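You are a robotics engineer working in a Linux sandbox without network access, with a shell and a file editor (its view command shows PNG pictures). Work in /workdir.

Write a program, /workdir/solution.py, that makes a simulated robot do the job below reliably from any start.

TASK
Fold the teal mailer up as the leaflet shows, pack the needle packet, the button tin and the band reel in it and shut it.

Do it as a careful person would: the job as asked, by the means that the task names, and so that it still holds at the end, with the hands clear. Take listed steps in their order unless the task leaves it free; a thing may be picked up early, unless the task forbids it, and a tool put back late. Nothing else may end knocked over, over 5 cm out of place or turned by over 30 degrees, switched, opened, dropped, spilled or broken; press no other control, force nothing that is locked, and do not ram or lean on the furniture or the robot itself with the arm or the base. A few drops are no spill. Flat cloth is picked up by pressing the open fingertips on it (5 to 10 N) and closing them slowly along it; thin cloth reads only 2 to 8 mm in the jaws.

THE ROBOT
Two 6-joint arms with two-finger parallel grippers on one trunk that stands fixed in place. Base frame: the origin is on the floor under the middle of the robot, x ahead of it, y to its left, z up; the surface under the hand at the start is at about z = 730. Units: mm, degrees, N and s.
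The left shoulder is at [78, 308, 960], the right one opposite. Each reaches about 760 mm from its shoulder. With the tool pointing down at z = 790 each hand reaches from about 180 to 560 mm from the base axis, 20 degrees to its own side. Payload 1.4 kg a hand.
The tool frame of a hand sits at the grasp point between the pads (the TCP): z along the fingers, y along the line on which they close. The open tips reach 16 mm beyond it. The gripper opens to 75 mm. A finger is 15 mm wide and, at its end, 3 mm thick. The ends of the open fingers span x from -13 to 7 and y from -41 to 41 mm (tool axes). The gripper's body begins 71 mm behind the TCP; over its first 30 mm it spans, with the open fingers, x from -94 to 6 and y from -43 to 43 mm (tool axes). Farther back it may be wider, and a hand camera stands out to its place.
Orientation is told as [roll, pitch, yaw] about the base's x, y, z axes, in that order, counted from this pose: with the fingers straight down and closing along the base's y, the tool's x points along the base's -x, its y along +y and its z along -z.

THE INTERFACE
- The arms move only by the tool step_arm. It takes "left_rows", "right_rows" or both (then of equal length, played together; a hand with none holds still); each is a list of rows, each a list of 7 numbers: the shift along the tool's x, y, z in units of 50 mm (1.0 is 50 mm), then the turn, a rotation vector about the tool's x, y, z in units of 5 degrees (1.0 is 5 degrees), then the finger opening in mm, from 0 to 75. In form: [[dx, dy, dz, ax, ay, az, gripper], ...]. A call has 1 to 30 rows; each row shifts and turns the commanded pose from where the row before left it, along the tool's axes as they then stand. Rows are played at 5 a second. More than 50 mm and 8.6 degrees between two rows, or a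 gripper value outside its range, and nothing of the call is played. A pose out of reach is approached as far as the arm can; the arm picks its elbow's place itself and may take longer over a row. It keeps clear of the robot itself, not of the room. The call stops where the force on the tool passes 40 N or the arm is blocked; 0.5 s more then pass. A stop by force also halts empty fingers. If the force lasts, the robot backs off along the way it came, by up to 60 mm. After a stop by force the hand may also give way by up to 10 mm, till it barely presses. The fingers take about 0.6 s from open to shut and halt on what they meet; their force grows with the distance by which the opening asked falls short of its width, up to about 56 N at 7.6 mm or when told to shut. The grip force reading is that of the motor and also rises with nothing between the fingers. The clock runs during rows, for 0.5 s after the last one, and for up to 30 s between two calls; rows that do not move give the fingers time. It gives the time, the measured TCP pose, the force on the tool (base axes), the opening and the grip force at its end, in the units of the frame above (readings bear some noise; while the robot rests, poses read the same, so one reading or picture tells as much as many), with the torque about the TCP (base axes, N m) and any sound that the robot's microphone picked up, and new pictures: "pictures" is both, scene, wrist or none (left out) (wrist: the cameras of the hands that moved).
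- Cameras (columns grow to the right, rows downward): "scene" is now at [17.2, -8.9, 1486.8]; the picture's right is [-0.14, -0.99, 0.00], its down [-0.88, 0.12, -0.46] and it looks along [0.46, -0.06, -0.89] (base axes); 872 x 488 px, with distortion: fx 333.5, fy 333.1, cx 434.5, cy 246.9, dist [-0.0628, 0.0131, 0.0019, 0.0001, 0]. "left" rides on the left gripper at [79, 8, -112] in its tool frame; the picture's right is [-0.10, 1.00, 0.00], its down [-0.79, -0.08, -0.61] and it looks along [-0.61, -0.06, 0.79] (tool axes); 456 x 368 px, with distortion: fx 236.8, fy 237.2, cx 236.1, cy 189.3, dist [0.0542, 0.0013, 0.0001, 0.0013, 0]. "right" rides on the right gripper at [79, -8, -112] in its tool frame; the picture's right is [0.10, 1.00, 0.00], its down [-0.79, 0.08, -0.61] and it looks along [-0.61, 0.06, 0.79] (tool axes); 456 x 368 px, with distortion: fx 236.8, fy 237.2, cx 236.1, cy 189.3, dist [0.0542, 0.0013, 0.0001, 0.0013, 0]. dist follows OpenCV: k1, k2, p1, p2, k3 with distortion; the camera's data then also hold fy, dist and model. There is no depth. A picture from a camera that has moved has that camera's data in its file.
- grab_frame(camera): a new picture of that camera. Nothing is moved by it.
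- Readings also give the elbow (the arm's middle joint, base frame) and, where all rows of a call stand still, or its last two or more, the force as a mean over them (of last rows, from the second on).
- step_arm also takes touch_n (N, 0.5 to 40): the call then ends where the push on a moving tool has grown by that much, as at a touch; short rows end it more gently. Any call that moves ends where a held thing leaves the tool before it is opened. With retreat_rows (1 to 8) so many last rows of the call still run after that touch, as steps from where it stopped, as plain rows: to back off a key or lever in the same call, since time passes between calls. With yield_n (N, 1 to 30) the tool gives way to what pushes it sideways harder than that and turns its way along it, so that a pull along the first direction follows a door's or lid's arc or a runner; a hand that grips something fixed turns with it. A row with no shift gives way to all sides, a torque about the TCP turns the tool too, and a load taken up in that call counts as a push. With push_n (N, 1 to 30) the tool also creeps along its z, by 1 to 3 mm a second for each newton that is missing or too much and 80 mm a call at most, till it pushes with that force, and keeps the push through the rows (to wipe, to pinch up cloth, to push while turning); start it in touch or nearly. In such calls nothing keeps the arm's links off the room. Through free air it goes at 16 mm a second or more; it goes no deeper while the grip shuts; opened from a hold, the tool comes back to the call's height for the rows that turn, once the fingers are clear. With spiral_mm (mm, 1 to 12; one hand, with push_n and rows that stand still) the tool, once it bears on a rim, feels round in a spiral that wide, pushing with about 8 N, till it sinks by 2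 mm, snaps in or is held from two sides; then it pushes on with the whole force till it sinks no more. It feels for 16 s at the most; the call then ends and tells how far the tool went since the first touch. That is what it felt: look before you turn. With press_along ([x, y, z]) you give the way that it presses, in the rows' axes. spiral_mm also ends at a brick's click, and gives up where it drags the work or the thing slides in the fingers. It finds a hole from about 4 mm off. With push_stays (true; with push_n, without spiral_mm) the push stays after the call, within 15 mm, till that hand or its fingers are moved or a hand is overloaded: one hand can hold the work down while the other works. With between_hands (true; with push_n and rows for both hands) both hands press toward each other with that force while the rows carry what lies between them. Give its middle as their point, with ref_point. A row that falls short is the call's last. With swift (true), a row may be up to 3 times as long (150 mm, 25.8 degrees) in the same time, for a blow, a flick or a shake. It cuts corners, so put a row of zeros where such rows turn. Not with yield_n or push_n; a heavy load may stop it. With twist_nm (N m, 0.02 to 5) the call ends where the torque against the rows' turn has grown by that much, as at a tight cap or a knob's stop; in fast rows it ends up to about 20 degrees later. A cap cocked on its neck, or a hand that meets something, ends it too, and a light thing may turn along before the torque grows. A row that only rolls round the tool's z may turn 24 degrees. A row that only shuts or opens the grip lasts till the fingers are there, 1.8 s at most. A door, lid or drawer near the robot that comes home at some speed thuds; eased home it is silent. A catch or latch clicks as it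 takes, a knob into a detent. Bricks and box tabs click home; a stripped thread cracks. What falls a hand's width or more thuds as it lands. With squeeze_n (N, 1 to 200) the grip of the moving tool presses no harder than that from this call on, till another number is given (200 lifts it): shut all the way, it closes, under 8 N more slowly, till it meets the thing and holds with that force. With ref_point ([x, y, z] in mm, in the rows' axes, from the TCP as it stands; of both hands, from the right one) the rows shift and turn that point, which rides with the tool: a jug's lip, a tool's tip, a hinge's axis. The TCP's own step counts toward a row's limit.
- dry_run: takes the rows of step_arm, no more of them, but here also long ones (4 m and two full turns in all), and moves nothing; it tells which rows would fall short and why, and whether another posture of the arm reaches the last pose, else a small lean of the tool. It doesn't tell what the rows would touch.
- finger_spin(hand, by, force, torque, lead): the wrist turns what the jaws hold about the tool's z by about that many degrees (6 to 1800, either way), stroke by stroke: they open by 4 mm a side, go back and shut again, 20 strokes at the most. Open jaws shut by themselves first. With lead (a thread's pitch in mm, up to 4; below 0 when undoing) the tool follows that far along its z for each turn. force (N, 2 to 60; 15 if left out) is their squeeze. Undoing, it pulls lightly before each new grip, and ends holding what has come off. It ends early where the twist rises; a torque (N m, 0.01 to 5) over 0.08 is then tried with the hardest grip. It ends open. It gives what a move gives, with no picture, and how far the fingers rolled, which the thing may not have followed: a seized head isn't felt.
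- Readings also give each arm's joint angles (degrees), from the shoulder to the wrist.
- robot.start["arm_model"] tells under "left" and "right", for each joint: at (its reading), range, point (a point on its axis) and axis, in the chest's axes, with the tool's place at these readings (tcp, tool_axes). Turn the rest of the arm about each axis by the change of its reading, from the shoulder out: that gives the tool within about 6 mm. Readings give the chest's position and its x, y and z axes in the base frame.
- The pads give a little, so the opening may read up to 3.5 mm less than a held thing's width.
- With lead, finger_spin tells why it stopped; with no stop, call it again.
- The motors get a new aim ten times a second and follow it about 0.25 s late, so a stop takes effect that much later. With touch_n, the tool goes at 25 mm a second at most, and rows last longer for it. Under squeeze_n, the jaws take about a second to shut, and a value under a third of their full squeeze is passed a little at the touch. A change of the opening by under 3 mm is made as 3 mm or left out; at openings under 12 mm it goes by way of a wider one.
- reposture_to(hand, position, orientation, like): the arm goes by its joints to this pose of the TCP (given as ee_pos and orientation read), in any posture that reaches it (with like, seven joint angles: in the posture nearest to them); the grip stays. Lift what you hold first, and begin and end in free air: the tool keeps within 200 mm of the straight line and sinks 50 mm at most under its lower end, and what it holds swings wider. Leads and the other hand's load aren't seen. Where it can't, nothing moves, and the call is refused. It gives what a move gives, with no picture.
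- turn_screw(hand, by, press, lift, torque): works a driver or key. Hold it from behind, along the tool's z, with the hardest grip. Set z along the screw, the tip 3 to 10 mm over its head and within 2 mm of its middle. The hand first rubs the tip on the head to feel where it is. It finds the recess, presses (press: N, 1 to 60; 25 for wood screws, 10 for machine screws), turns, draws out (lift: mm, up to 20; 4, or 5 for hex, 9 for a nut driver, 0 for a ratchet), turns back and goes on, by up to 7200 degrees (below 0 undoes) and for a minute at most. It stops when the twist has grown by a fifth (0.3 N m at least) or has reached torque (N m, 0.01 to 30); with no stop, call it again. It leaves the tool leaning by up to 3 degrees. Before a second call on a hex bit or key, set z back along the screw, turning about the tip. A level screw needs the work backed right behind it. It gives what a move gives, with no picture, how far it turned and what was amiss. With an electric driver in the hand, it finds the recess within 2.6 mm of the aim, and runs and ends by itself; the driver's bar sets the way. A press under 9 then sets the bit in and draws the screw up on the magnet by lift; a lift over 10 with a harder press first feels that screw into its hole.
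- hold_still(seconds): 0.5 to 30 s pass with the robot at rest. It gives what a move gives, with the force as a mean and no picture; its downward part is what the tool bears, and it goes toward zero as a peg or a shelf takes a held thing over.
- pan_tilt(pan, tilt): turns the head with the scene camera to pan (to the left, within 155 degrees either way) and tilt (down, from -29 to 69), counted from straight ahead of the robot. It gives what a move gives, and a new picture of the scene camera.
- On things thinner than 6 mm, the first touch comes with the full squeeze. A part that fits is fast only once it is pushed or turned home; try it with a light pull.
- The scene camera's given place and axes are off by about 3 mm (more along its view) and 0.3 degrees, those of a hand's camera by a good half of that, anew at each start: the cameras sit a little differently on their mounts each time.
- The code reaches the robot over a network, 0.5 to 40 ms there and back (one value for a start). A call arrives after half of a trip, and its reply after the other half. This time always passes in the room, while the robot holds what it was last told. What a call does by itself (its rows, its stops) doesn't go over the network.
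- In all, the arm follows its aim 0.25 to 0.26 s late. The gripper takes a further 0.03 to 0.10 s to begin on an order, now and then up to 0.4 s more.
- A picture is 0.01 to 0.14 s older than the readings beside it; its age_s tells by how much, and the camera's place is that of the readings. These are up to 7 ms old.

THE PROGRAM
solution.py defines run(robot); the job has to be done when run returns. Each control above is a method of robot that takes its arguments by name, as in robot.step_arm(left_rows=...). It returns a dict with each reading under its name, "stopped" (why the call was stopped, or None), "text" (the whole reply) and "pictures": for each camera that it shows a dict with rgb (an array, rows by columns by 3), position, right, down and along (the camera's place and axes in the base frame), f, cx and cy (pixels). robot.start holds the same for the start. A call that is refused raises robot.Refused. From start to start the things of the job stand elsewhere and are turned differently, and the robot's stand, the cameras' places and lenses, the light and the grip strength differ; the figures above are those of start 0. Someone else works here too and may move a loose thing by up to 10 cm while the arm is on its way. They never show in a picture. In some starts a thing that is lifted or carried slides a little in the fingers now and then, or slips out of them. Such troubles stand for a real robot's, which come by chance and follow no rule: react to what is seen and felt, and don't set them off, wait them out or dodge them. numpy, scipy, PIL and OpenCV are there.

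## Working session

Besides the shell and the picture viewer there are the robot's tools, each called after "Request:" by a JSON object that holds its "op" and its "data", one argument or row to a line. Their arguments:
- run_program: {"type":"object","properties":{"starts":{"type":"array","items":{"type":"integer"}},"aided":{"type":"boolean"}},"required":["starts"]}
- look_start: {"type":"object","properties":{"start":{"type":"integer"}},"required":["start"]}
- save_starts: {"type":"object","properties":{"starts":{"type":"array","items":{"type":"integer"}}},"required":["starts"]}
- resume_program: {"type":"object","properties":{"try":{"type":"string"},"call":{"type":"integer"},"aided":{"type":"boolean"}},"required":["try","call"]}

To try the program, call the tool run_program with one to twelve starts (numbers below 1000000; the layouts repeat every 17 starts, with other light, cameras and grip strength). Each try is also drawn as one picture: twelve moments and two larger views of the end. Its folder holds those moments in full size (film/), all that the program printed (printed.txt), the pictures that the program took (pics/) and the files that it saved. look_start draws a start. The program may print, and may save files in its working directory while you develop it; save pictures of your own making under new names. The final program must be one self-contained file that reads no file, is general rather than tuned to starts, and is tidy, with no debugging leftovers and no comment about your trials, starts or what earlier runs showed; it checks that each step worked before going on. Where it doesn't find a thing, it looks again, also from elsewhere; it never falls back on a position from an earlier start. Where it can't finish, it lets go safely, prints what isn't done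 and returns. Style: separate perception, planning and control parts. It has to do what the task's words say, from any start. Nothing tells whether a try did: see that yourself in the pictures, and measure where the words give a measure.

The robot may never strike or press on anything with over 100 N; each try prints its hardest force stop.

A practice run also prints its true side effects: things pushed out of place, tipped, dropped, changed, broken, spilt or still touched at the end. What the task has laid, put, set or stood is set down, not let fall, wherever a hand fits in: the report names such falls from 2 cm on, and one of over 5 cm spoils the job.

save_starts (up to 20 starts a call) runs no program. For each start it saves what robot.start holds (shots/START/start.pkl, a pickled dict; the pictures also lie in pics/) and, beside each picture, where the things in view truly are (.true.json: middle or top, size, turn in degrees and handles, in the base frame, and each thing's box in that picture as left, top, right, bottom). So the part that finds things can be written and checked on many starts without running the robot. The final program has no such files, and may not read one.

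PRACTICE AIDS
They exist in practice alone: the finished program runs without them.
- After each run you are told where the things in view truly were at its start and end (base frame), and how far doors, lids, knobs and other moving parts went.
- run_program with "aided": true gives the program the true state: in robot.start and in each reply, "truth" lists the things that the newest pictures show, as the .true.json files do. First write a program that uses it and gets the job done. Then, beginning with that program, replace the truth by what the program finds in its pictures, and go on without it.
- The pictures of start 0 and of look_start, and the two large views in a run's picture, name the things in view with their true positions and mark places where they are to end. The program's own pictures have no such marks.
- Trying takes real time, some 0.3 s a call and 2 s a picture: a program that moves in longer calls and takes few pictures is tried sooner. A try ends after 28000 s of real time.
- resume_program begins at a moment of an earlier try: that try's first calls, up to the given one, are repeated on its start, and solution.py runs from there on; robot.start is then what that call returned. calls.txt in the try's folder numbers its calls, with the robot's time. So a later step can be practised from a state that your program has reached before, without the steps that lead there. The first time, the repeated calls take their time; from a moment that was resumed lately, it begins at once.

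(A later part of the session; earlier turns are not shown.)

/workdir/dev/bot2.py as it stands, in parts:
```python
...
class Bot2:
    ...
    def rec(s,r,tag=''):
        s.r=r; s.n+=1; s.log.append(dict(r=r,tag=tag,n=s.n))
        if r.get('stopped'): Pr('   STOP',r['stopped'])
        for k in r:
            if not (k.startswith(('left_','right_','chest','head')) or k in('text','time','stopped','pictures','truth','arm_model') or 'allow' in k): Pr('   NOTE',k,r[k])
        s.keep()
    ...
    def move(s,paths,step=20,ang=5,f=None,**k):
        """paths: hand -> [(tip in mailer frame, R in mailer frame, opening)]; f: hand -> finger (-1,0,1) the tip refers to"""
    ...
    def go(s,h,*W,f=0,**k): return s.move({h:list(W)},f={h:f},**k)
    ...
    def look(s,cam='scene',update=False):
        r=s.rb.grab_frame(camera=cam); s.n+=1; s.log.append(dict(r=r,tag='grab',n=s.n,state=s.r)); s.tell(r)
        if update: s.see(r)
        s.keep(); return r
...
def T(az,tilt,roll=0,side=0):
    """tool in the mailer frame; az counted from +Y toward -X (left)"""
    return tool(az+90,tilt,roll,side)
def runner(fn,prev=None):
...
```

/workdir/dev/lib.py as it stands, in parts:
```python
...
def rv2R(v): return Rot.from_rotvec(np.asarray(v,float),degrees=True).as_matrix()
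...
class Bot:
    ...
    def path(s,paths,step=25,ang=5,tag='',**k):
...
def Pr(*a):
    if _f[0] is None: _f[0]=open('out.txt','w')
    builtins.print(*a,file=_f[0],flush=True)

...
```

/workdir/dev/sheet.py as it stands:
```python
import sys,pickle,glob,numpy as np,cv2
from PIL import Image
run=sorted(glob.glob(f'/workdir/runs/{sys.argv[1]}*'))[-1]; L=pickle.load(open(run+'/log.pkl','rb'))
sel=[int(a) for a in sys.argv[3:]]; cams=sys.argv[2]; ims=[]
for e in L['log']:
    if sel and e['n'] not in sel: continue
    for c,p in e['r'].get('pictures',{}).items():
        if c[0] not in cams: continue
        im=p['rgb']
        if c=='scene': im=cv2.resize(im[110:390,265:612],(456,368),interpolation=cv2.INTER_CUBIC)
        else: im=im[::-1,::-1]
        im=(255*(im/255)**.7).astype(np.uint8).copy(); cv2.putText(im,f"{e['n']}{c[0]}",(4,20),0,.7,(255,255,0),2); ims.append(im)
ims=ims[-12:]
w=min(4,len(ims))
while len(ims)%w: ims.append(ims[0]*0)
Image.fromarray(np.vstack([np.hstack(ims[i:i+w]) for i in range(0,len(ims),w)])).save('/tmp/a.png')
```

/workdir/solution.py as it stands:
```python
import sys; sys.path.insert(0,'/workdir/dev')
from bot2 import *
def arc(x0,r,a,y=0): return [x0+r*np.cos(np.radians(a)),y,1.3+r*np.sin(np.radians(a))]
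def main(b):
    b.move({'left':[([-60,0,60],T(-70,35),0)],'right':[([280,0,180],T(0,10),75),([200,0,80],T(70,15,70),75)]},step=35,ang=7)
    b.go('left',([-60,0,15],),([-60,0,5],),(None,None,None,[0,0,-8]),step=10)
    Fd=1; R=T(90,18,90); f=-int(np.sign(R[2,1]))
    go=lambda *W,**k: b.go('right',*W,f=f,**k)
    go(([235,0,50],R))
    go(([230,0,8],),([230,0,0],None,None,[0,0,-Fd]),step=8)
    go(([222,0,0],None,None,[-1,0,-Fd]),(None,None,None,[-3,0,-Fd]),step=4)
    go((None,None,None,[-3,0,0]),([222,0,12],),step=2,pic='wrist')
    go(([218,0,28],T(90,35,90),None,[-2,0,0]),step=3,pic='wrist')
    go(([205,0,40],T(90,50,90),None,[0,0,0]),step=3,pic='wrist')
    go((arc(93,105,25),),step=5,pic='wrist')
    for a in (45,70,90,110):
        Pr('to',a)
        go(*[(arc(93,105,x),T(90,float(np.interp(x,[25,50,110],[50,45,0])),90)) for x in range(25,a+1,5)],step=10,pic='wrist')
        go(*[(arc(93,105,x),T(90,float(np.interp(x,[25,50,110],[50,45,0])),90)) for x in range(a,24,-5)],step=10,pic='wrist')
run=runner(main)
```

```bash
cd /workdir; sed -i 's/-60,0,/-78,0,/g; s/T(-70,35)/T(-70,42)/' solution.py; python3 dev/stub.py 14
```

```text
to 45
to 70
to 90
to 110
last #17 r tip [188.5  -2.1  42.4] err [ 0.3 -2.1 -3.3] F [-0. -0. -0.] o 75.0
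```

Request:
{"op": "run_program", "data": {
  "starts": [14],
  "aided": true
}}

```text
start 14: the program ran to its end; ended at 40 s after 17 calls; force stops 0; side effects: parcel is still touched; picture: runs/016_start14/film.png
truly, at the start (base frame, mm): teal mailer middle [373.0, -12.0, 731.0], turned -94.0 degrees; needle packet middle [395.0, -305.0, 738.0], turned -67.0 degrees; teal mailer inside top [377.0, -13.0, 733.0], turned -94.0 degrees; button tin middle [302.0, 300.0, 738.0], turned -44.0 degrees; band reel middle [483.0, -226.0, 738.0], turned -127.0 degrees; teal mailer left front ear middle [298.0, 108.0, 731.0], turned to -0.0 degrees (shut 90.0, open 0.0); teal mailer left outer wall middle [382.0, 112.0, 731.0], turned to -0.0 degrees (shut 90.0, open 0.0); teal mailer front wall middle [288.0, -6.0, 731.0], turned to 0.0 degrees (shut 90.0, open 0.0); teal mailer left wall top middle [385.0, 147.0, 731.0], turned to 0.0 degrees (shut 90.0, open 0.0); teal mailer left inner wall middle [388.0, 181.0, 731.0], turned to 0.0 degrees (shut 90.0, open 0.0); teal mailer left back ear middle [465.0, 95.0, 731.0], turned to 0.0 degrees (shut 90.0, open 0.0); teal mailer back wall middle [458.0, -19.0, 731.0], turned to -0.0 degrees (shut 90.0, open 0.0); teal mailer right front ear middle [280.0, -119.0, 731.0], turned to -0.0 degrees (shut 90.0, open 0.0); teal mailer right outer wall middle [363.0, -137.0, 731.0], turned to -0.0 degrees (shut 90.0, open 0.0); teal mailer left lid wing middle [550.0, 79.0, 731.0], turned to 0.0 degrees (shut 90.0, open 0.0); teal mailer lid middle [542.0, -26.0, 731.0], turned to -0.0 degrees (shut 90.0, open 0.0)
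truly, at the end (base frame, mm): teal mailer middle [373.0, -13.0, 731.0], turned -94.0 degrees; needle packet middle [395.0, -305.0, 738.0], turned -67.0 degrees; teal mailer inside top [377.0, -13.0, 733.0], turned -94.0 degrees; button tin middle [302.0, 300.0, 738.0], turned -44.0 degrees; band reel middle [483.0, -226.0, 738.0], turned -127.0 degrees; teal mailer left outer wall middle [383.0, 112.0, 731.0], turned to 0.0 degrees (shut 90.0, open 0.0); teal mailer left wall top middle [385.0, 147.0, 732.0], turned to -0.0 degrees (shut 90.0, open 0.0); teal mailer right wall top middle [360.0, -172.0, 732.0], turned to 0.3 degrees (shut 90.0, open 0.0); teal mailer right inner wall middle [358.0, -206.0, 732.0], turned to 0.5 degrees (shut 90.0, open 0.0); teal mailer left front ear middle [298.0, 107.0, 732.0], turned to 0.0 degrees (shut 90.0, open 0.0); teal mailer left back ear middle [466.0, 94.0, 731.0], turned to 0.0 degrees (shut 90.0, open 0.0); teal mailer right outer wall middle [363.0, -137.0, 731.0], turned to -0.0 degrees (shut 90.0, open 0.0); teal mailer left inner wall middle [388.0, 181.0, 732.0], turned to -0.0 degrees (shut 90.0, open 0.0); teal mailer front wall middle [288.0, -6.0, 732.0], turned to 0.0 degrees (shut 90.0, open 0.0); teal mailer back wall middle [458.0, -19.0, 731.0], turned to 0.0 degrees (shut 90.0, open 0.0); teal mailer right front ear middle [280.0, -120.0, 732.0], turned to -0.0 degrees (shut 90.0, open 0.0)
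truly, parts that move: teal mailer left front ear turns from 90 (shut) to 0 (open) degrees: -0 at the start, -0 to -0 on the way, 0 at the end; teal mailer left outer wall turns from 90 (shut) to 0 (open) degrees: -0 at the start, -0 to -0 on the way, 0 at the end; teal mailer front wall turns from 90 (shut) to 0 (open) degrees: 0 at the start, 0 to 0 on the way, 0 at the end; teal mailer left wall top turns from 90 (shut) to 0 (open) degrees: 0 at the start, 0 to 0 on the way, -0 at the end; teal mailer left inner wall turns from 90 (shut) to 0 (open) degrees: 0 at the start, 0 to 0 on the way, -0 at the end; teal mailer left back ear turns from 90 (shut) to 0 (open) degrees: 0 at the start, 0 to 0 on the way, 0 at the end; teal mailer back wall turns from 90 (shut) to 0 (open) degrees: -0 at the start, -0 to -0 on the way, 0 at the end; teal mailer right front ear turns from 90 (shut) to 0 (open) degrees: -0 at the start, -0 to -0 on the way, -0 at the end
```

```bash
cd /workdir; cat runs/016_start14/out.txt; python3 dev/sheet.py 016 r && echo ok
```

```text
#1 l tip [-78.8  -1.9  58. ] err [-0.8 -1.9 -2. ] F [-0.2 -0.4  0.7] o 0.0
#1 r tip [200.7  -3.5  81.2] err [ 0.7 -3.5  1.2] F [-1.   0.1 -2.1] o 75.0
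#2 l tip [-80.   -2.    4.7] err [-2.  -2.  -0.3] F [  1.2   0.5 -10.2] o 0.0
#3 r tip [235.2  -2.5  50.5] err [ 0.2 -2.5  0.5] F [0.1 0.2 1.5] o 75.0
#4 r tip [229.7  -1.    0.2] err [-0.3 -1.   0.2] F [-0.7 -0.3 -4.1] o 74.9
#5 r tip [223.   -0.3   0.5] err [ 1.  -0.3  0.5] F [-3.5 -0.  -3.2] o 75.0
#6 r tip [222.5  -0.1  11. ] err [ 0.5 -0.1 -1. ] F [-2.9  0.3  1.9] o 75.0
      [1.  0.1 1. ] 0.0 tilt 0 ri=1 ro=3 rt=2
#7 r tip [210.3  -1.4  30.7] err [-7.7 -1.4  2.7] F [ 0.2 -0.   1.4] o 75.0
      [1.  0.1 1. ] 0.0 tilt 0 
#8 r tip [206.2  -0.8  38.8] err [ 1.2 -0.8 -1.2] F [0.3 0.2 1.4] o 75.0
      [1.  0.1 1. ] 0.0 tilt 0 
#9 r tip [189.5  -1.   45. ] err [ 1.4 -1.  -0.7] F [-1.3  0.4 -0.5] o 75.0
      [1.  0.1 1. ] 0.0 tilt 0 
to 45
#10 r tip [168.2  -0.5  76.2] err [ 0.9 -0.5  0.7] F [ 0.2 -0.3 -0.1] o 75.0
      [1.  0.1 1. ] 0.0 tilt 0 
#11 r tip [189.2  -1.5  44.3] err [ 1.  -1.5 -1.4] F [-0.2  0.3  0.6] o 75.0
      [1.  0.1 1. ] 0.0 tilt 0 
to 70
#12 r tip [129.5  -0.1 100.1] err [ 0.6 -0.1  0.1] F [ 0.3 -0.3 -0.2] o 75.0
      [1.  0.1 1. ] 0.0 tilt 0 
#13 r tip [189.4  -4.7  43.5] err [ 1.3 -4.7 -2.1] F [-0.6  1.   0.2] o 75.0
      [1.  0.1 1. ] 0.0 tilt 0 
to 90
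#14 r tip [ 94.2  -1.3 106.1] err [ 1.2 -1.3 -0.2] F [0.3 0.  0.4] o 75.0
      [1.  0.1 1. ] 0.0 tilt 0 
#15 r tip [189.1  -3.3  43.4] err [ 0.9 -3.3 -2.3] F [-0.4  0.5  0.1] o 75.0
      [1.  0.1 1. ] 0.0 tilt 0 
to 110
#16 r tip [58.6 -1.6 99. ] err [ 1.5 -1.6 -1. ] F [0.1 0.2 2.2] o 75.0
      [1.  0.1 1. ] 0.0 tilt 0 
#17 r tip [189.4  -1.4  44.4] err [ 1.2 -1.4 -1.3] F [-0.7  0.2 -0.5] o 75.0
      [1.  0.1 1. ] 0.0 tilt 0 
ok
```

```bash
cd /workdir; cat > dev/ex.py <<'E'
from bot2 import *
def other(h): return 'left' if h=='right' else 'right'
def heave(b,h,P0,d,L,R,F,marks,f=0,hold=10,g=0,Fd=1,da=4):
    """friction arc of a flap whose hinge passes P0, pointing along d"""
    P0=np.array([*P0,1.3]); d=np.array([*d,0.]); Z=np.array([0,0,1.]); o=other(h)
    b.go(h,(P0+d*(L+12)+Z*40,R,g),f=f)
    b.go(h,(P0+d*(L+9)+Z*7,),(P0+d*(L+9)-Z*1.3,None,None,-Z*Fd),step=8,f=f)
    b.go(h,(P0+d*(L+1)-Z*1.3,None,None,-Z*Fd-d),step=4,f=f)
    b.move({h:[(None,None,None,-Z*Fd-d*F)],o:[(None,None,None,-Z*hold+d*(F-1)*.6)]},f={h:f})
    a0=0
    for m in marks:
        W=[];V=[]
        for a in np.arange(a0+da,m+.1,da):
            u=d*np.cos(np.radians(a))+Z*np.sin(np.radians(a)); W.append((P0+u*(L+1),None,None,-u*F)); V.append((None,None,None,-Z*hold+d*(u@d)*(F-1)*.6))
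        b.move({h:W,o:V},f={h:f},step=15,pic='wrist'); a0=a
    u=d*np.cos(np.radians(a0))+Z*np.sin(np.radians(a0))
    b.move({h:[(None,None,None,[0,0,0]),(P0+u*(L+20),)],o:[(None,None,None,-Z*hold)]},f={h:f},pic='wrist')
E
cat > solution.py <<'E'
import sys; sys.path.insert(0,'/workdir/dev')
from ex import *
def main(b):
    b.move({'left':[([-65,0,60],T(-80,42),0)],'right':[([280,0,180],T(0,10),0),([220,0,80],T(70,15,70),0)]},step=35,ang=7)
    b.go('left',([-65,0,15],),([-65,0,5],),(None,None,None,[0,0,-10]),step=10)
    heave(b,'right',(93,0),(1,0),129.3,T(90,10,90),6,(12,24,40,60))
    b.go('right',([200,0,160],),([120,-100,150],T(0,8,90)),([50,-130,90],))
    heave(b,'right',(50,-54),(0,-1),63,T(0,8,90),7,(12,24,40,60,92,120))
    b.rec(b.rb.hold_still(seconds=3)); b.look('scene')
run=runner(main)
E
python3 dev/stub.py 14
```

```text
^^^^
  File "/workdir/dev/bot2.py", line 84, in go
    def go(s,h,*W,f=0,**k): return s.move({h:list(W)},f={h:f},**k)
  File "/workdir/dev/bot2.py", line 50, in move
    q=s.inv(h,pi,Ri,q); Q[h].append((q,gi,F0+(F1-F0)*i/n,Ri@s.tipoff(h,ff,gi)))
  File "/workdir/dev/bot2.py", line 25, in inv
    if e>1 or (q<K.rng[:,0]+2).any() or (q>K.rng[:,1]-2).any(): raise ValueError(f'unreachable {h} {p} {q} {e}')
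ValueError: unreachable right [ 272.5 -134.1  896.9] [ 30.7  -8.9 133.4  48.9  92.1 116.6] 0.00048432404695113016

last #11 l tip [-93.3 -36.2 -30.9] err [-28.3 -36.2 -35.9] F [ 0. -0. -0.] o 0.0
```

```bash
cd /workdir; sed -i 's/(\[200,0,160\],),(\[120,-100,150\],T(0,8,90))/([200,0,160],),([160,-60,150],T(0,8,0)),([120,-100,150],T(0,8,-90))/; s/63,T(0,8,90)/63,T(0,8,-90)/' solution.py; python3 dev/stub.py 14
```

```text
last #23 l tip [-93.3 -36.2 -30.9] err [-28.3 -36.2 -35.9] F [ 0. -0. -0.] o 0.0
```

Request:
{"op": "run_program", "data": {
  "starts": [14],
  "aided": true
}}

```text
start 14: the program ran to its end; ended at 45 s after 25 calls; force stops 0; side effects: parcel is still touched; picture: runs/017_start14/film.png
truly, at the start (base frame, mm): teal mailer middle [373.0, -12.0, 731.0], turned -94.0 degrees; needle packet middle [395.0, -305.0, 738.0], turned -67.0 degrees; teal mailer inside top [377.0, -13.0, 733.0], turned -94.0 degrees; button tin middle [302.0, 300.0, 738.0], turned -44.0 degrees; band reel middle [483.0, -226.0, 738.0], turned -127.0 degrees; teal mailer left front ear middle [298.0, 108.0, 731.0], turned to -0.0 degrees (shut 90.0, open 0.0); teal mailer left outer wall middle [382.0, 112.0, 731.0], turned to -0.0 degrees (shut 90.0, open 0.0); teal mailer front wall middle [288.0, -6.0, 731.0], turned to 0.0 degrees (shut 90.0, open 0.0); teal mailer left wall top middle [385.0, 147.0, 731.0], turned to 0.0 degrees (shut 90.0, open 0.0); teal mailer left inner wall middle [388.0, 181.0, 731.0], turned to 0.0 degrees (shut 90.0, open 0.0); teal mailer left back ear middle [465.0, 95.0, 731.0], turned to 0.0 degrees (shut 90.0, open 0.0); teal mailer back wall middle [458.0, -19.0, 731.0], turned to -0.0 degrees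 (shut 90.0, open 0.0); teal mailer right front ear middle [280.0, -119.0, 731.0], turned to -0.0 degrees (shut 90.0, open 0.0); teal mailer right outer wall middle [363.0, -137.0, 731.0], turned to -0.0 degrees (shut 90.0, open 0.0); teal mailer left lid wing middle [550.0, 79.0, 731.0], turned to 0.0 degrees (shut 90.0, open 0.0); teal mailer lid middle [542.0, -26.0, 731.0], turned to -0.0 degrees (shut 90.0, open 0.0)
truly, at the end (base frame, mm): teal mailer middle [380.0, -13.0, 731.0], turned -90.0 degrees; needle packet middle [395.0, -305.0, 738.0], turned -67.0 degrees; teal mailer inside top [384.0, -13.0, 733.0], turned -90.0 degrees; button tin middle [302.0, 300.0, 738.0], turned -44.0 degrees; band reel middle [483.0, -226.0, 738.0], turned -127.0 degrees; teal mailer left outer wall middle [381.0, 112.0, 732.0], turned to 0.0 degrees (shut 90.0, open 0.0); teal mailer left wall top middle [382.0, 147.0, 732.0], turned to -0.0 degrees (shut 90.0, open 0.0); teal mailer left front ear middle [297.0, 101.0, 732.0], turned to 0.0 degrees (shut 90.0, open 0.0); teal mailer left back ear middle [465.0, 100.0, 732.0], turned to 0.0 degrees (shut 90.0, open 0.0); teal mailer front wall middle [295.0, -12.0, 732.0], turned to 1.1 degrees (shut 90.0, open 0.0); teal mailer back wall middle [466.0, -13.0, 731.0], turned to 0.0 degrees (shut 90.0, open 0.0); teal mailer right outer wall middle [380.0, -138.0, 732.0], turned to 0.2 degrees (shut 90.0, open 0.0); teal mailer left inner wall middle [382.0, 181.0, 732.0], turned to -0.0 degrees (shut 90.0, open 0.0); teal mailer right front ear middle [296.0, -126.0, 732.0], turned to 0.0 degrees (shut 90.0, open 0.0); teal mailer right wall top middle [379.0, -173.0, 732.0], turned to -0.2 degrees (shut 90.0, open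 0.0); teal mailer right back ear middle [464.0, -127.0, 732.0], turned to 0.0 degrees (shut 90.0, open 0.0)
truly, parts that move: teal mailer left front ear turns from 90 (shut) to 0 (open) degrees: -0 at the start, -0 to -0 on the way, 0 at the end; teal mailer left outer wall turns from 90 (shut) to 0 (open) degrees: -0 at the start, -0 to -0 on the way, 0 at the end; teal mailer front wall turns from 90 (shut) to 0 (open) degrees: 0 at the start, 0 to 1.2 on the way, 1.1 at the end; teal mailer left wall top turns from 90 (shut) to 0 (open) degrees: 0 at the start, 0 to 0 on the way, -0 at the end; teal mailer left inner wall turns from 90 (shut) to 0 (open) degrees: 0 at the start, 0 to 0 on the way, -0 at the end; teal mailer left back ear turns from 90 (shut) to 0 (open) degrees: 0 at the start, 0 to 0 on the way, 0 at the end; teal mailer back wall turns from 90 (shut) to 0 (open) degrees: -0 at the start, -0 to -0 on the way, 0 at the end; teal mailer right front ear turns from 90 (shut) to 0 (open) degrees: -0 at the start, -0 to -0 on the way, 0 at the end
```

```bash
cd /workdir; grep -v ' l tip' runs/017_start14/out.txt; python3 dev/sheet.py 017 r && echo ok
```

```text
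#1 r tip [220.   -3.7  80.5] err [ 0.  -3.7  0.5] F [-0.5 -0.  -0.4] o 0.0
#3 r tip [234.3  -1.1  41.9] err [ 0.  -1.1  0.6] F [0.3 0.3 0.3] o 0.0
#4 r tip [232.4  -2.2  -0.1] err [ 1.1 -2.2 -0.1] F [-0.9 -0.2 -4.5] o 0.0
#5 r tip [226.5  -1.1  -0.1] err [ 3.2 -1.1 -0.1] F [-1.8 -0.1 -3.3] o 0.0
#6 r tip [223.1  -0.8   0.2] err [-0.2 -0.8  0.2] F [-6.3  0.  -3.7] o 0.0
#7 r tip [219.2  -0.3  26.8] err [-1.3 -0.3 -1.6] F [-5.3  0.4 -0.5] o 0.0
      [1.  0.1 1. ] 0.0 tilt 0 ri=8 ro=4 rt=8
#8 r tip [192.2   2.4  55. ] err [-19.8   2.4   0.7] F [-0.1  0.1  2.4] o 0.0
      [1.  0.1 1. ] 0.0 tilt 0 
#9 r tip [176.1   1.3  82.6] err [-16.7   1.3  -2.5] F [0.4 0.2 1.7] o 0.0
      [1.  0.1 1. ] 0.0 tilt 0 
#10 r tip [150.6   0.6 106.7] err [-7.6  0.6 -7.5] F [0.4 0.1 1.6] o 0.0
      [1.  0.1 1. ] 0.0 tilt 0 
#11 r tip [167.5  -1.1 130.3] err [-0.1 -1.1 -0.3] F [1.1 0.5 3.5] o 0.0
      [1.  0.1 1. ] 0.0 tilt 0 
#12 r tip [  51.5 -131.1   87.7] err [ 1.5 -1.1 -2.3] F [-0.3 -0.3  2.7] o 0.0
#13 r tip [  50.7 -130.3   40.9] err [ 0.7 -1.3 -0.4] F [ 0.5  0.4 -1.4] o 0.0
#14 r tip [  54.4 -128.9    1.5] err [ 4.4 -2.9  1.5] F [ 0.3  0.9 -4.1] o 0.0
#15 r tip [  54.  -125.7    1.4] err [ 4.  -7.7  1.4] F [ 0.2  2.5 -3.4] o 0.0
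#16 r tip [  56.5 -109.7    1.6] err [6.5 8.3 1.6] F [-0.9  5.5 -1.1] o 0.0
#17 r tip [ 38.9 -84.3  21.1] err [-11.1  32.3   6.5] F [-0.1  0.5  2. ] o 0.0
      [0.5 7.1 1. ] 4.0 tilt 0 F=1
#18 r tip [ 39.8 -80.5  30.4] err [-10.2  32.    3. ] F [-0.  -0.7  2.3] o 0.0
      [0.5 7.1 1. ] 4.0 tilt 0 F=1
#19 r tip [ 42.6 -78.1  40.7] err [-7.4 24.9 -1.7] F [-0.1 -1.1  3. ] o 0.0
      [0.5 7.1 1. ] 4.0 tilt 0 F=1
#20 r tip [ 46.6 -72.7  50.6] err [-3.4 13.3 -6.1] F [-0.2 -0.7  1.6] o 0.0
      [0.5 7.1 1. ] 4.0 tilt 0 F=1
#21 r tip [ 54.8 -63.   50.4] err [  4.8 -11.2 -14.9] F [ 0.1 -0.3  0.3] o 0.0
      [0.5 7.1 1. ] 4.0 tilt 0 F=1
#22 r tip [ 60.8 -53.4  38.9] err [ 10.8 -31.4 -17.9] F [-0.1 -0.4  0.2] o 0.0
      [0.5 7.1 1. ] 4.0 tilt 0 F=1
#23 r tip [ 48.  -14.8  72.1] err [-2.  -2.3 -1.1] F [0.1 0.6 0.2] o 0.0
      [0.5 7.1 1. ] 4.0 tilt 0 F=1
      [0.5 7.1 1. ] 4.0 tilt 0 F=1
ok
```

```bash
cd /workdir; cat >> dev/ex.py <<'E'
def walkR(az,t,pitch,yaw,roll):
    """tool leaning out by t with its pads facing the flap; pitch>0 lowers the camera-side corner, yaw>0 makes it lead"""
    R=T(az,t,roll); d=T(az,90)[:,2]; x=R[:,0]
    R=rv2R(np.cross(x,[0,0,-1.])*pitch)@R
    return rv2R(np.cross(x,d)*yaw)@R
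E
cat > solution.py <<'E'
import sys; sys.path.insert(0,'/workdir/dev')
from ex import *
def arc(x0,r,a,y=0): return [x0+r*np.cos(np.radians(a)),y,1.3+r*np.sin(np.radians(a))]
def main(b):
    b.move({'left':[([-60,0,60],T(-80,42),0)],'right':[([280,0,180],T(0,10),75),([200,0,80],T(70,15,70),75)]},step=35,ang=7)
    b.go('left',([-60,0,15],),([-60,0,5],),(None,None,None,[0,0,-10]),step=10)
    W=lambda t,p,y: walkR(90,t,p,y,90)
    Fd=1; f=-int(np.sign(W(15,0,0)[2,1])); F=4
    go=lambda *W,**k: b.go('right',*W,f=f,**k)
    go(([235,0,50],W(12,0,-8)))
    go(([232,0,8],),([232,0,0],None,None,[0,0,-Fd]),step=8)
    go(([223,0,0],None,None,[-1,0,-Fd]),(None,None,None,[-F,0,-Fd]),step=4)
    go((None,None,None,[-F,0,0]),([223,0,7],),step=2,pic='wrist')
    go((None,W(12,22,-8)),pic='wrist')
    go((None,W(12,22,12)),pic='wrist')
    go((None,W(35,22,12)),pic='wrist')
    go(([213,0,7],W(45,10,5),None,[-2,0,0]),step=4,pic='wrist')
    go(([200,0,25],W(50,0,0),None,[0,0,0]),step=5,pic='wrist')
    go((arc(93,105,25),),step=5,pic='wrist')
    for a in (45,70,90,110):
        Pr('to',a)
        go(*[(arc(93,105,x),T(90,float(np.interp(x,[25,50,110],[50,45,0])),90)) for x in range(25,a+1,5)],step=10,pic='wrist')
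        go(*[(arc(93,105,x),T(90,float(np.interp(x,[25,50,110],[50,45,0])),90)) for x in range(a,24,-5)],step=10,pic='wrist')
run=runner(main)
E
python3 dev/stub.py 14; cd dev; python3 -c "
from ex import *
np.set_printoptions(precision=2)
print(walkR(90,12,22,12,90))"
```

```text
to 45
to 70
to 90
to 110
last #20 r tip [188.5  -2.1  42.4] err [ 0.3 -2.1 -3.3] F [-0. -0. -0.] o 75.0

[[-0.19 -0.97 -0.13]
 [-0.91  0.13  0.4 ]
 [-0.37  0.19 -0.91]]
```

Request:
{"op": "run_program", "data": {
  "starts": [14],
  "aided": true
}}

```text
start 14: the program ran to its end; ended at 45 s after 20 calls; force stops 0; side effects: parcel is still touched; picture: runs/018_start14/film.png
truly, at the start (base frame, mm): teal mailer middle [373.0, -12.0, 731.0], turned -94.0 degrees; needle packet middle [395.0, -305.0, 738.0], turned -67.0 degrees; teal mailer inside top [377.0, -13.0, 733.0], turned -94.0 degrees; button tin middle [302.0, 300.0, 738.0], turned -44.0 degrees; band reel middle [483.0, -226.0, 738.0], turned -127.0 degrees; teal mailer left front ear middle [298.0, 108.0, 731.0], turned to -0.0 degrees (shut 90.0, open 0.0); teal mailer left outer wall middle [382.0, 112.0, 731.0], turned to -0.0 degrees (shut 90.0, open 0.0); teal mailer front wall middle [288.0, -6.0, 731.0], turned to 0.0 degrees (shut 90.0, open 0.0); teal mailer left wall top middle [385.0, 147.0, 731.0], turned to 0.0 degrees (shut 90.0, open 0.0); teal mailer left inner wall middle [388.0, 181.0, 731.0], turned to 0.0 degrees (shut 90.0, open 0.0); teal mailer left back ear middle [465.0, 95.0, 731.0], turned to 0.0 degrees (shut 90.0, open 0.0); teal mailer back wall middle [458.0, -19.0, 731.0], turned to -0.0 degrees (shut 90.0, open 0.0); teal mailer right front ear middle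 [280.0, -119.0, 731.0], turned to -0.0 degrees (shut 90.0, open 0.0); teal mailer right outer wall middle [363.0, -137.0, 731.0], turned to -0.0 degrees (shut 90.0, open 0.0); teal mailer left lid wing middle [550.0, 79.0, 731.0], turned to 0.0 degrees (shut 90.0, open 0.0); teal mailer lid middle [542.0, -26.0, 731.0], turned to -0.0 degrees (shut 90.0, open 0.0)
truly, at the end (base frame, mm): teal mailer middle [373.0, -12.0, 731.0], turned -94.0 degrees; needle packet middle [395.0, -305.0, 738.0], turned -67.0 degrees; teal mailer inside top [377.0, -13.0, 733.0], turned -94.0 degrees; button tin middle [302.0, 300.0, 738.0], turned -44.0 degrees; band reel middle [483.0, -226.0, 738.0], turned -127.0 degrees; teal mailer right inner wall middle [362.0, -169.0, 810.0], turned to 1.4 degrees (shut 90.0, open 0.0); teal mailer right wall top middle [363.0, -148.0, 783.0], turned to 1.4 degrees (shut 90.0, open 0.0); teal mailer left outer wall middle [383.0, 112.0, 731.0], turned to 0.0 degrees (shut 90.0, open 0.0); teal mailer right outer wall middle [365.0, -126.0, 756.0], turned to 50.1 degrees (shut 90.0, open 0.0); teal mailer left wall top middle [385.0, 147.0, 732.0], turned to -0.0 degrees (shut 90.0, open 0.0); teal mailer left front ear middle [298.0, 107.0, 732.0], turned to 0.0 degrees (shut 90.0, open 0.0); teal mailer left back ear middle [466.0, 95.0, 732.0], turned to 0.0 degrees (shut 90.0, open 0.0); teal mailer front wall middle [288.0, -6.0, 732.0], turned to 0.0 degrees (shut 90.0, open 0.0); teal mailer back wall middle [459.0, -19.0, 731.0], turned to 0.0 degrees (shut 90.0, open 0.0); teal mailer left inner wall middle [388.0, 181.0, 732.0], turned to -0.0 degrees (shut 90.0, open 0.0); teal mailer right front ear middle [281.0, -120.0, 732.0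], turned to -0.0 degrees (shut 90.0, open 0.0)
truly, parts that move: teal mailer left front ear turns from 90 (shut) to 0 (open) degrees: -0 at the start, -0 to -0 on the way, 0 at the end; teal mailer left outer wall turns from 90 (shut) to 0 (open) degrees: -0 at the start, -0 to -0 on the way, 0 at the end; teal mailer front wall turns from 90 (shut) to 0 (open) degrees: 0 at the start, 0 to 0 on the way, 0 at the end; teal mailer left wall top turns from 90 (shut) to 0 (open) degrees: 0 at the start, 0 to 0 on the way, -0 at the end; teal mailer left inner wall turns from 90 (shut) to 0 (open) degrees: 0 at the start, 0 to 0 on the way, -0 at the end; teal mailer left back ear turns from 90 (shut) to 0 (open) degrees: 0 at the start, 0 to 0 on the way, 0 at the end; teal mailer back wall turns from 90 (shut) to 0 (open) degrees: -0 at the start, -0 to -0 on the way, 0 at the end; teal mailer right front ear turns from 90 (shut) to 0 (open) degrees: -0 at the start, -0 to -0 on the way, -0 at the end
```

```bash
cd /workdir; grep -v ' l tip' runs/018_start14/out.txt; python3 dev/sheet.py 018 r 6 7 8 9 10 11 13 15 17 18 19 20 && echo ok
```

```text
#1 r tip [200.7  -3.8  81. ] err [ 0.7 -3.8  1. ] F [-0.9  0.1 -1.6] o 75.0
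#3 r tip [235.9  -1.4  50. ] err [ 0.9 -1.4 -0. ] F [0.2 0.1 0.1] o 75.0
#4 r tip [232.3  -0.7   0.2] err [ 0.3 -0.7  0.2] F [ 0.  -0.3 -3.5] o 74.9
#5 r tip [223.3  -0.7   0.3] err [ 0.3 -0.7  0.3] F [-3.9  0.2 -2.2] o 75.0
#6 r tip [223.   -0.2   7.5] err [ 0.  -0.2  0.5] F [-3.8  0.5  1.3] o 75.0
      [1.  0.1 1. ] 0.0 tilt 0 ro=2 rt=1
#7 r tip [222.4   0.4   8.6] err [-0.6  0.4  1.6] F [-3.9  1.2 -2.3] o 75.0
      [1.  0.1 1. ] 0.0 tilt 0 ri=2 ro=3 rt=2
#8 r tip [221.8   0.4   6. ] err [-1.2  0.4 -1. ] F [-3.7 -0.2  0.5] o 75.0
      [1.  0.1 1. ] 0.0 tilt 0 ri=2 ro=2 rt=2
#9 r tip [221.9  -0.2   7. ] err [-1.1 -0.2  0. ] F [-4.3  0.4 -0.9] o 75.0
      [1.  0.1 1. ] 0.0 tilt 0 ri=2 ro=2 rt=2
#10 r tip [217.8  -1.    5. ] err [ 4.8 -1.  -2. ] F [-3.3  0.  -0.1] o 75.0
      [1.  0.1 1. ] 0.0 tilt 0 ri=2 ro=3 rt=2
#11 r tip [208.5  -2.3  19.3] err [ 8.5 -2.3 -5.7] F [-3.1  0.4 -0.2] o 75.0
      [1.  0.1 1. ] 0.0 tilt 0 ri=5 ro=8 rt=6
#12 r tip [197.8  -1.3  41.1] err [ 9.7 -1.3 -4.5] F [-3.8  0.1 -1.1] o 75.0
      [0. 0. 1.] 0.0 tilt 0 ri=10 ro=14 rt=11
to 45
#13 r tip [173.   -0.8  72.6] err [ 5.7 -0.8 -2.9] F [-1.8  0.2 -0.7] o 75.0
      [0. 0. 1.] 0.0 tilt 0 ri=8 ro=36 rt=9
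#14 r tip [190.4  -1.   44.3] err [ 2.3 -1.  -1.4] F [-0.6  0.4  0.7] o 75.0
      [0. 0. 1.] 0.0 tilt 0 ri=4 ro=24 rt=4
to 70
#15 r tip [132.6  -0.7  97.7] err [ 3.6 -0.6 -2.3] F [-0.5 -0.2  0.4] o 75.0
      [0. 0. 1.] 0.0 tilt 0 ri=4 ro=64 rt=5
#16 r tip [188.5  -2.   43.1] err [ 0.4 -2.  -2.5] F [0.3 0.2 1. ] o 75.0
      [0. 0. 1.] 0.0 tilt 0 ri=1 ro=29 rt=1
to 90
#17 r tip [ 98.5  -0.9 105.1] err [ 5.5 -0.9 -1.2] F [-0.4 -0.2  1. ] o 75.0
      [0. 0. 1.] 0.0 tilt 0 ri=4 ro=84 rt=4
#18 r tip [188.8  -2.6  44.7] err [ 0.6 -2.6 -1. ] F [-0.3  0.4  0.2] o 75.0
      [0. 0. 1.] 0.0 tilt 0 ri=1 ro=39 rt=1
to 110
#19 r tip [ 62.6  -1.5 101.3] err [ 5.5 -1.5  1.3] F [-0.6  0.1  0. ] o 75.0
      [0. 0. 1.] 0.0 tilt 0 ri=3 ro=104 rt=4
#20 r tip [189.6  -2.2  44.9] err [ 1.5 -2.2 -0.8] F [-0.8  0.5 -0.2] o 75.0
      [0. 0. 1.] 0.0 tilt 0 ri=1 ro=50 rt=1
ok
```

View /tmp/a.png

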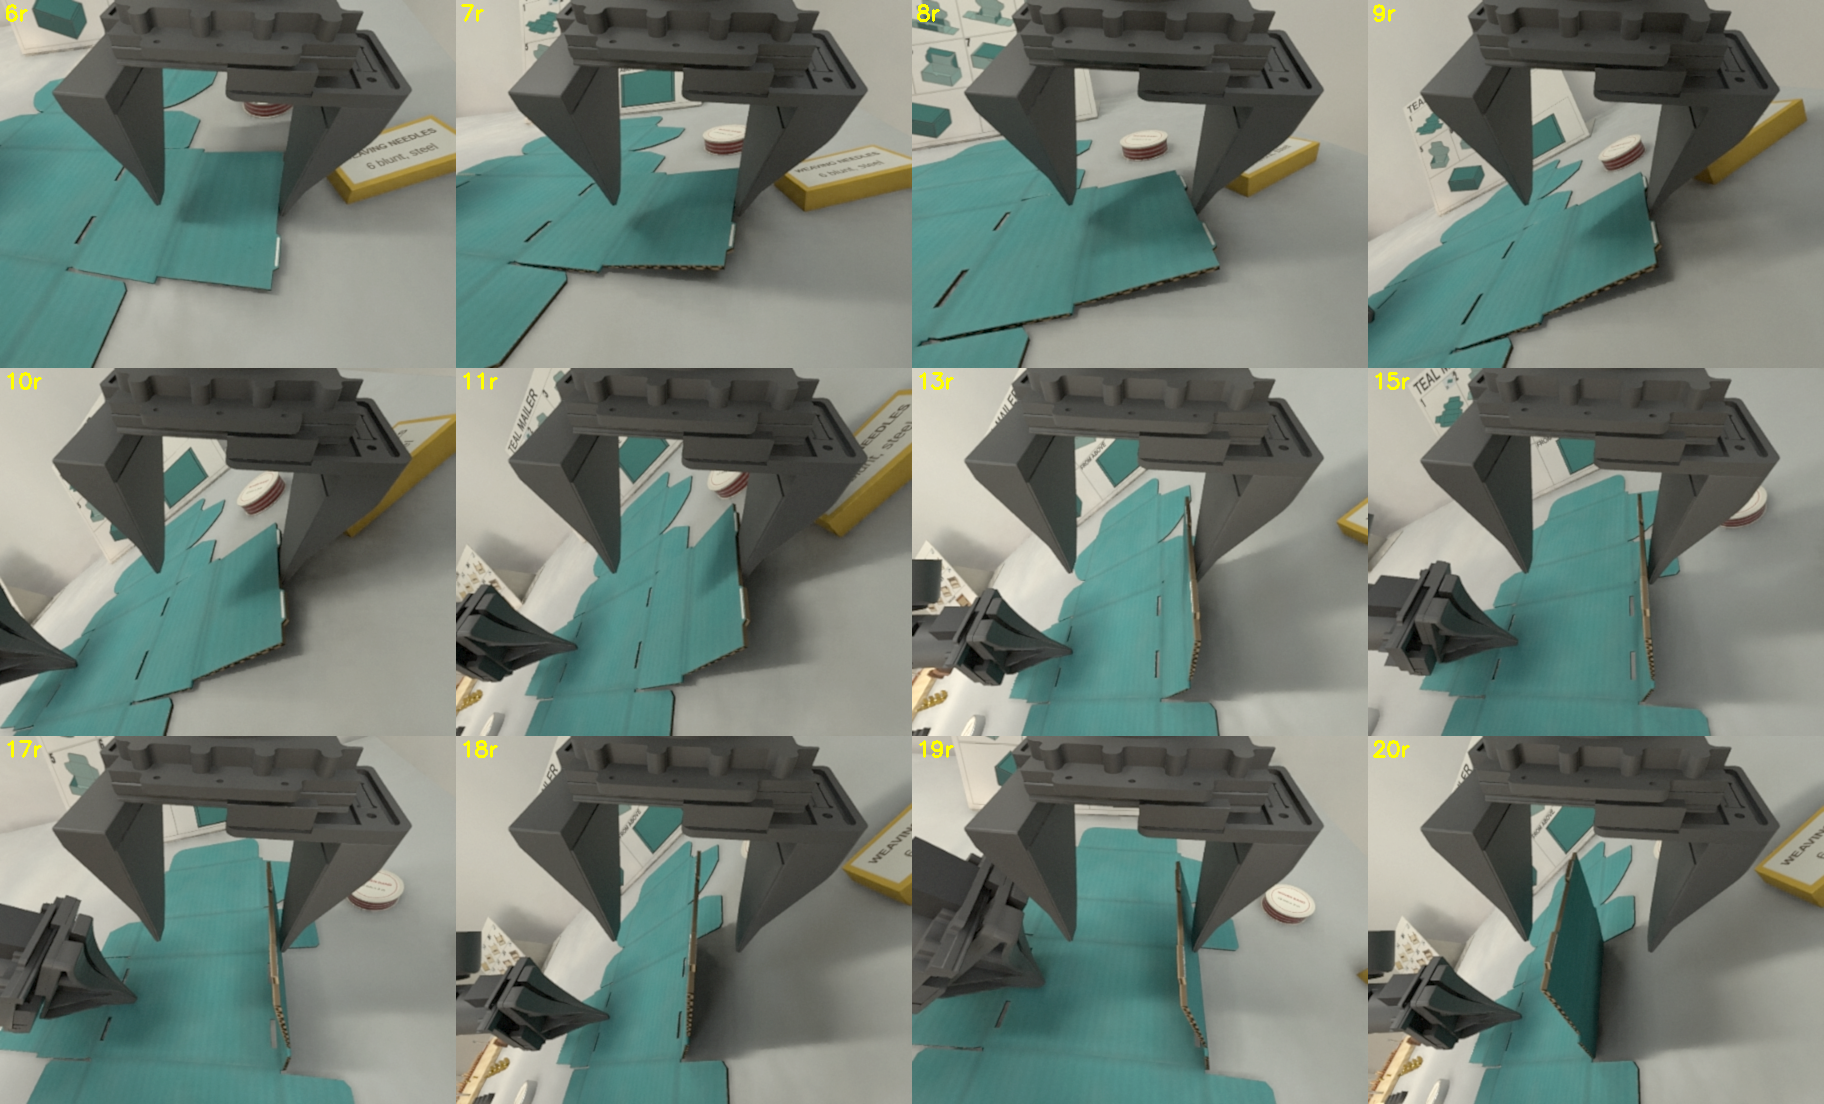

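```bash
cd /workdir; cat > solution.py <<'E'
import sys; sys.path.insert(0,'/workdir/dev')
from ex import *
def arc(x0,r,a,y=0): return [x0+r*np.cos(np.radians(a)),y,1.3+r*np.sin(np.radians(a))]
def main(b):
    go=lambda *W,**k: b.go('right',*W,**k)
    go(([240,0,75],T(90,50,90)),([240,0,60],None,0),([170,0,35],T(90,55,90)),pic='wrist')
    tl=lambda x:T(90,float(np.interp(x,[40,90,120,150],[55,25,5,0])),90)
    def fold(a,hold=0,F=0):
        Pr('to',a,hold,F)
        go(*[(arc(93,48,x),tl(x)) for x in [*range(50,a,10),a]],step=10,pic='wrist')
        if F: go((None,None,None,[0,0,-F]),pic='wrist')
        if hold: b.rec(b.rb.hold_still(seconds=hold))
        go((None,None,None,[0,0,0]),*[(arc(93,48,x),tl(x)) for x in range(a,49,-10)],([170,0,35],),step=12,pic='wrist')
    fold(125); fold(125); fold(125,15); fold(150); fold(165); fold(173,0,4); fold(173,10,15)
    b.rec(b.rb.hold_still(seconds=20)); b.look('right')
    b.rec(b.rb.hold_still(seconds=30));b.rec(b.rb.hold_still(seconds=30)); b.look('right')
run=runner(main,('018_start14',20))
E
python3 dev/stub.py 018:20
```

```text
to 125 0 0
to 125 0 0
to 125 15 0
to 150 0 0
to 165 0 0
to 173 0 4
to 173 10 15
last #40 r tip [171.6  -0.4  35.5] err [ 1.6 -0.4  0.5] F [-0.9  0.6 -0.2] o 0.0
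```

Request:
{"op": "resume_program", "data": {
  "try": "018_start14",
  "call": 20,
  "aided": true
}}

```text
start 14: the program ran to its end; ended at 232 s after 25 calls; force stops 0; side effects: parcel is still touched; picture: runs/019_start14/film.png
truly, at the start (base frame, mm): teal mailer middle [373.0, -12.0, 731.0], turned -94.0 degrees; needle packet middle [395.0, -305.0, 738.0], turned -67.0 degrees; teal mailer inside top [377.0, -13.0, 733.0], turned -94.0 degrees; button tin middle [302.0, 300.0, 738.0], turned -44.0 degrees; band reel middle [483.0, -226.0, 738.0], turned -127.0 degrees; teal mailer left front ear middle [298.0, 108.0, 731.0], turned to -0.0 degrees (shut 90.0, open 0.0); teal mailer left outer wall middle [382.0, 112.0, 731.0], turned to -0.0 degrees (shut 90.0, open 0.0); teal mailer front wall middle [288.0, -6.0, 731.0], turned to 0.0 degrees (shut 90.0, open 0.0); teal mailer left wall top middle [385.0, 147.0, 731.0], turned to 0.0 degrees (shut 90.0, open 0.0); teal mailer left inner wall middle [388.0, 181.0, 731.0], turned to 0.0 degrees (shut 90.0, open 0.0); teal mailer left back ear middle [465.0, 95.0, 731.0], turned to 0.0 degrees (shut 90.0, open 0.0); teal mailer back wall middle [458.0, -19.0, 731.0], turned to -0.0 degrees (shut 90.0, open 0.0); teal mailer right front ear middle [280.0, -119.0, 731.0], turned to -0.0 degrees (shut 90.0, open 0.0); teal mailer right outer wall middle [363.0, -137.0, 731.0], turned to -0.0 degrees (shut 90.0, open 0.0); teal mailer left lid wing middle [550.0, 79.0, 731.0], turned to 0.0 degrees (shut 90.0, open 0.0); teal mailer lid middle [542.0, -26.0, 731.0], turned to -0.0 degrees (shut 90.0, open 0.0)
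truly, at the end (base frame, mm): teal mailer middle [373.0, -13.0, 731.0], turned -94.0 degrees; needle packet middle [395.0, -305.0, 738.0], turned -67.0 degrees; teal mailer inside top [377.0, -13.0, 733.0], turned -94.0 degrees; button tin middle [302.0, 300.0, 738.0], turned -44.0 degrees; band reel middle [483.0, -226.0, 738.0], turned -127.0 degrees; teal mailer left outer wall middle [383.0, 112.0, 732.0], turned to 0.0 degrees (shut 90.0, open 0.0); teal mailer right wall top middle [366.0, -112.0, 798.0], turned to 0.0 degrees (shut 90.0, open 0.0); teal mailer right outer wall middle [366.0, -109.0, 763.0], turned to 84.3 degrees (shut 90.0, open 0.0); teal mailer left wall top middle [385.0, 147.0, 732.0], turned to -0.0 degrees (shut 90.0, open 0.0); teal mailer left front ear middle [298.0, 107.0, 732.0], turned to 0.0 degrees (shut 90.0, open 0.0); teal mailer right inner wall middle [366.0, -116.0, 832.0], turned to -0.0 degrees (shut 90.0, open 0.0); teal mailer left back ear middle [466.0, 94.0, 732.0], turned to 0.0 degrees (shut 90.0, open 0.0); teal mailer front wall middle [288.0, -6.0, 732.0], turned to 0.0 degrees (shut 90.0, open 0.0); teal mailer back wall middle [459.0, -19.0, 731.0], turned to 0.0 degrees (shut 90.0, open 0.0); teal mailer right front ear middle [281.0, -120.0, 732.0], turned to 0.0 degrees (shut 90.0, open 0.0); teal mailer right back ear middle [449.0, -132.0, 732.0], turned to 0.0 degrees (shut 90.0, open 0.0)
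truly, parts that move: teal mailer left front ear turns from 90 (shut) to 0 (open) degrees: -0 at the start, -0 to -0 on the way, 0 at the end; teal mailer left outer wall turns from 90 (shut) to 0 (open) degrees: -0 at the start, -0 to -0 on the way, 0 at the end; teal mailer front wall turns from 90 (shut) to 0 (open) degrees: 0 at the start, 0 to 0 on the way, 0 at the end; teal mailer left wall top turns from 90 (shut) to 0 (open) degrees: 0 at the start, 0 to 0 on the way, -0 at the end; teal mailer left inner wall turns from 90 (shut) to 0 (open) degrees: 0 at the start, 0 to 0 on the way, -0 at the end; teal mailer left back ear turns from 90 (shut) to 0 (open) degrees: 0 at the start, 0 to 0 on the way, 0 at the end; teal mailer back wall turns from 90 (shut) to 0 (open) degrees: -0 at the start, -0 to -0 on the way, 0 at the end; teal mailer right front ear turns from 90 (shut) to 0 (open) degrees: -0 at the start, -0 to -0 on the way, 0 at the end
```

```bash
cd /workdir; grep -v ' l tip' runs/019_start14/out.txt
```

```text
#21 r tip [171.2  -1.6  34.3] err [ 1.2 -1.6 -0.7] F [-2.3  0.3 -1.1] o 0.0
      [0. 0. 1.] 0.0 tilt 0 ri=1 ro=49 rt=1
to 125 0 0
#22 r tip [72.5 -1.9 41.5] err [ 7.1 -1.9  0.8] F [-0.9 -0.1 -1.8] o 0.0
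      [0. 0. 1.] 0.0 tilt 0 ro=118
#23 r tip [170.7  -0.6  33.1] err [ 0.7 -0.6 -1.9] F [0.5 0.3 1.1] o 0.0
      [0. 0. 1.] 0.0 tilt 0 ro=58
to 125 0 0
#24 r tip [70.9 -1.  41.7] err [ 5.5 -1.   1.1] F [-0.9 -0.2 -1.9] o 0.0
      [0. 0. 1.] 0.0 tilt 0 ro=119
#25 r tip [170.3   0.7  33.4] err [ 0.3  0.7 -1.6] F [0.3 0.2 0.7] o 0.0
      [0. 0. 1.] 0.0 tilt 0 ro=62
to 125 15 0
#26 r tip [71.2 -1.  42.3] err [ 5.7 -1.   1.7] F [-0.9 -0.2 -2.2] o 0.0
      [1.  0.1 1. ] 0.0 tilt 0 ro=119
#28 r tip [169.5  -0.3  34.2] err [-0.5 -0.3 -0.8] F [0.8 0.5 1.2] o 0.0
      [1.  0.1 1. ] 0.0 tilt 0 ro=69
to 150 0 0
#29 r tip [58.2 -1.2 32. ] err [ 6.7 -1.2  6.7] F [-1.1 -0.2 -3.6] o 0.0
      [1.  0.1 1. ] 0.0 tilt 0 ro=139
#30 r tip [169.9   1.4  35.2] err [-0.1  1.4  0.2] F [-0.1  0.6  0.1] o 0.0
      [1.  0.1 1. ] 0.0 tilt 0 ro=75
to 165 0 0
#31 r tip [56.3 -1.1 30.7] err [ 9.7 -1.  17. ] F [-2.4 -0.1 -9.2] o 0.0
      [1.  0.1 1. ] 0.0 tilt 0 ro=141
#32 r tip [168.5   0.3  34.9] err [-1.5  0.3 -0.1] F [1.4 0.8 2. ] o 0.0
      [1.  0.1 1. ] 0.0 tilt 0 ro=79
to 173 0 4
#33 r tip [56.  -1.1 30.4] err [10.7 -1.1 23.2] F [ -3.   -0.2 -12.5] o 0.0
      [1.  0.1 1. ] 0.0 tilt 0 ro=141
#34 r tip [56.2 -1.  29.9] err [10.8 -1.  22.7] F [ -3.   -0.3 -16.5] o 0.0
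      [1.  0.1 1. ] 0.0 tilt 0 ro=142
#35 r tip [168.7  -0.9  35.2] err [-1.3 -0.9  0.2] F [1.3 0.6 1.5] o 0.0
      [1.  0.1 1. ] 0.0 tilt 0 ro=82
to 173 10 15
#36 r tip [55.3 -1.1 31.1] err [10.  -1.1 23.9] F [ -3.2  -0.2 -13.8] o 0.0
      [1.  0.1 1. ] 0.0 tilt 0 ro=141
#37 r tip [55.8 -0.9 28.8] err [10.5 -0.9 21.6] F [ -2.7  -0.5 -27.5] o 0.0
      [1.  0.1 1. ] 0.0 tilt 0 ro=142
#40 r tip [169.6  -1.2  35.4] err [-0.4 -1.2  0.4] F [0.5 1.1 1.2] o 0.0
      [1.  0.1 1. ] 0.0 tilt 0 ro=84
      [1.  0.1 1. ] 0.0 tilt 0 ro=84
      [1.  0.1 1. ] 0.0 tilt 0 ro=84
```

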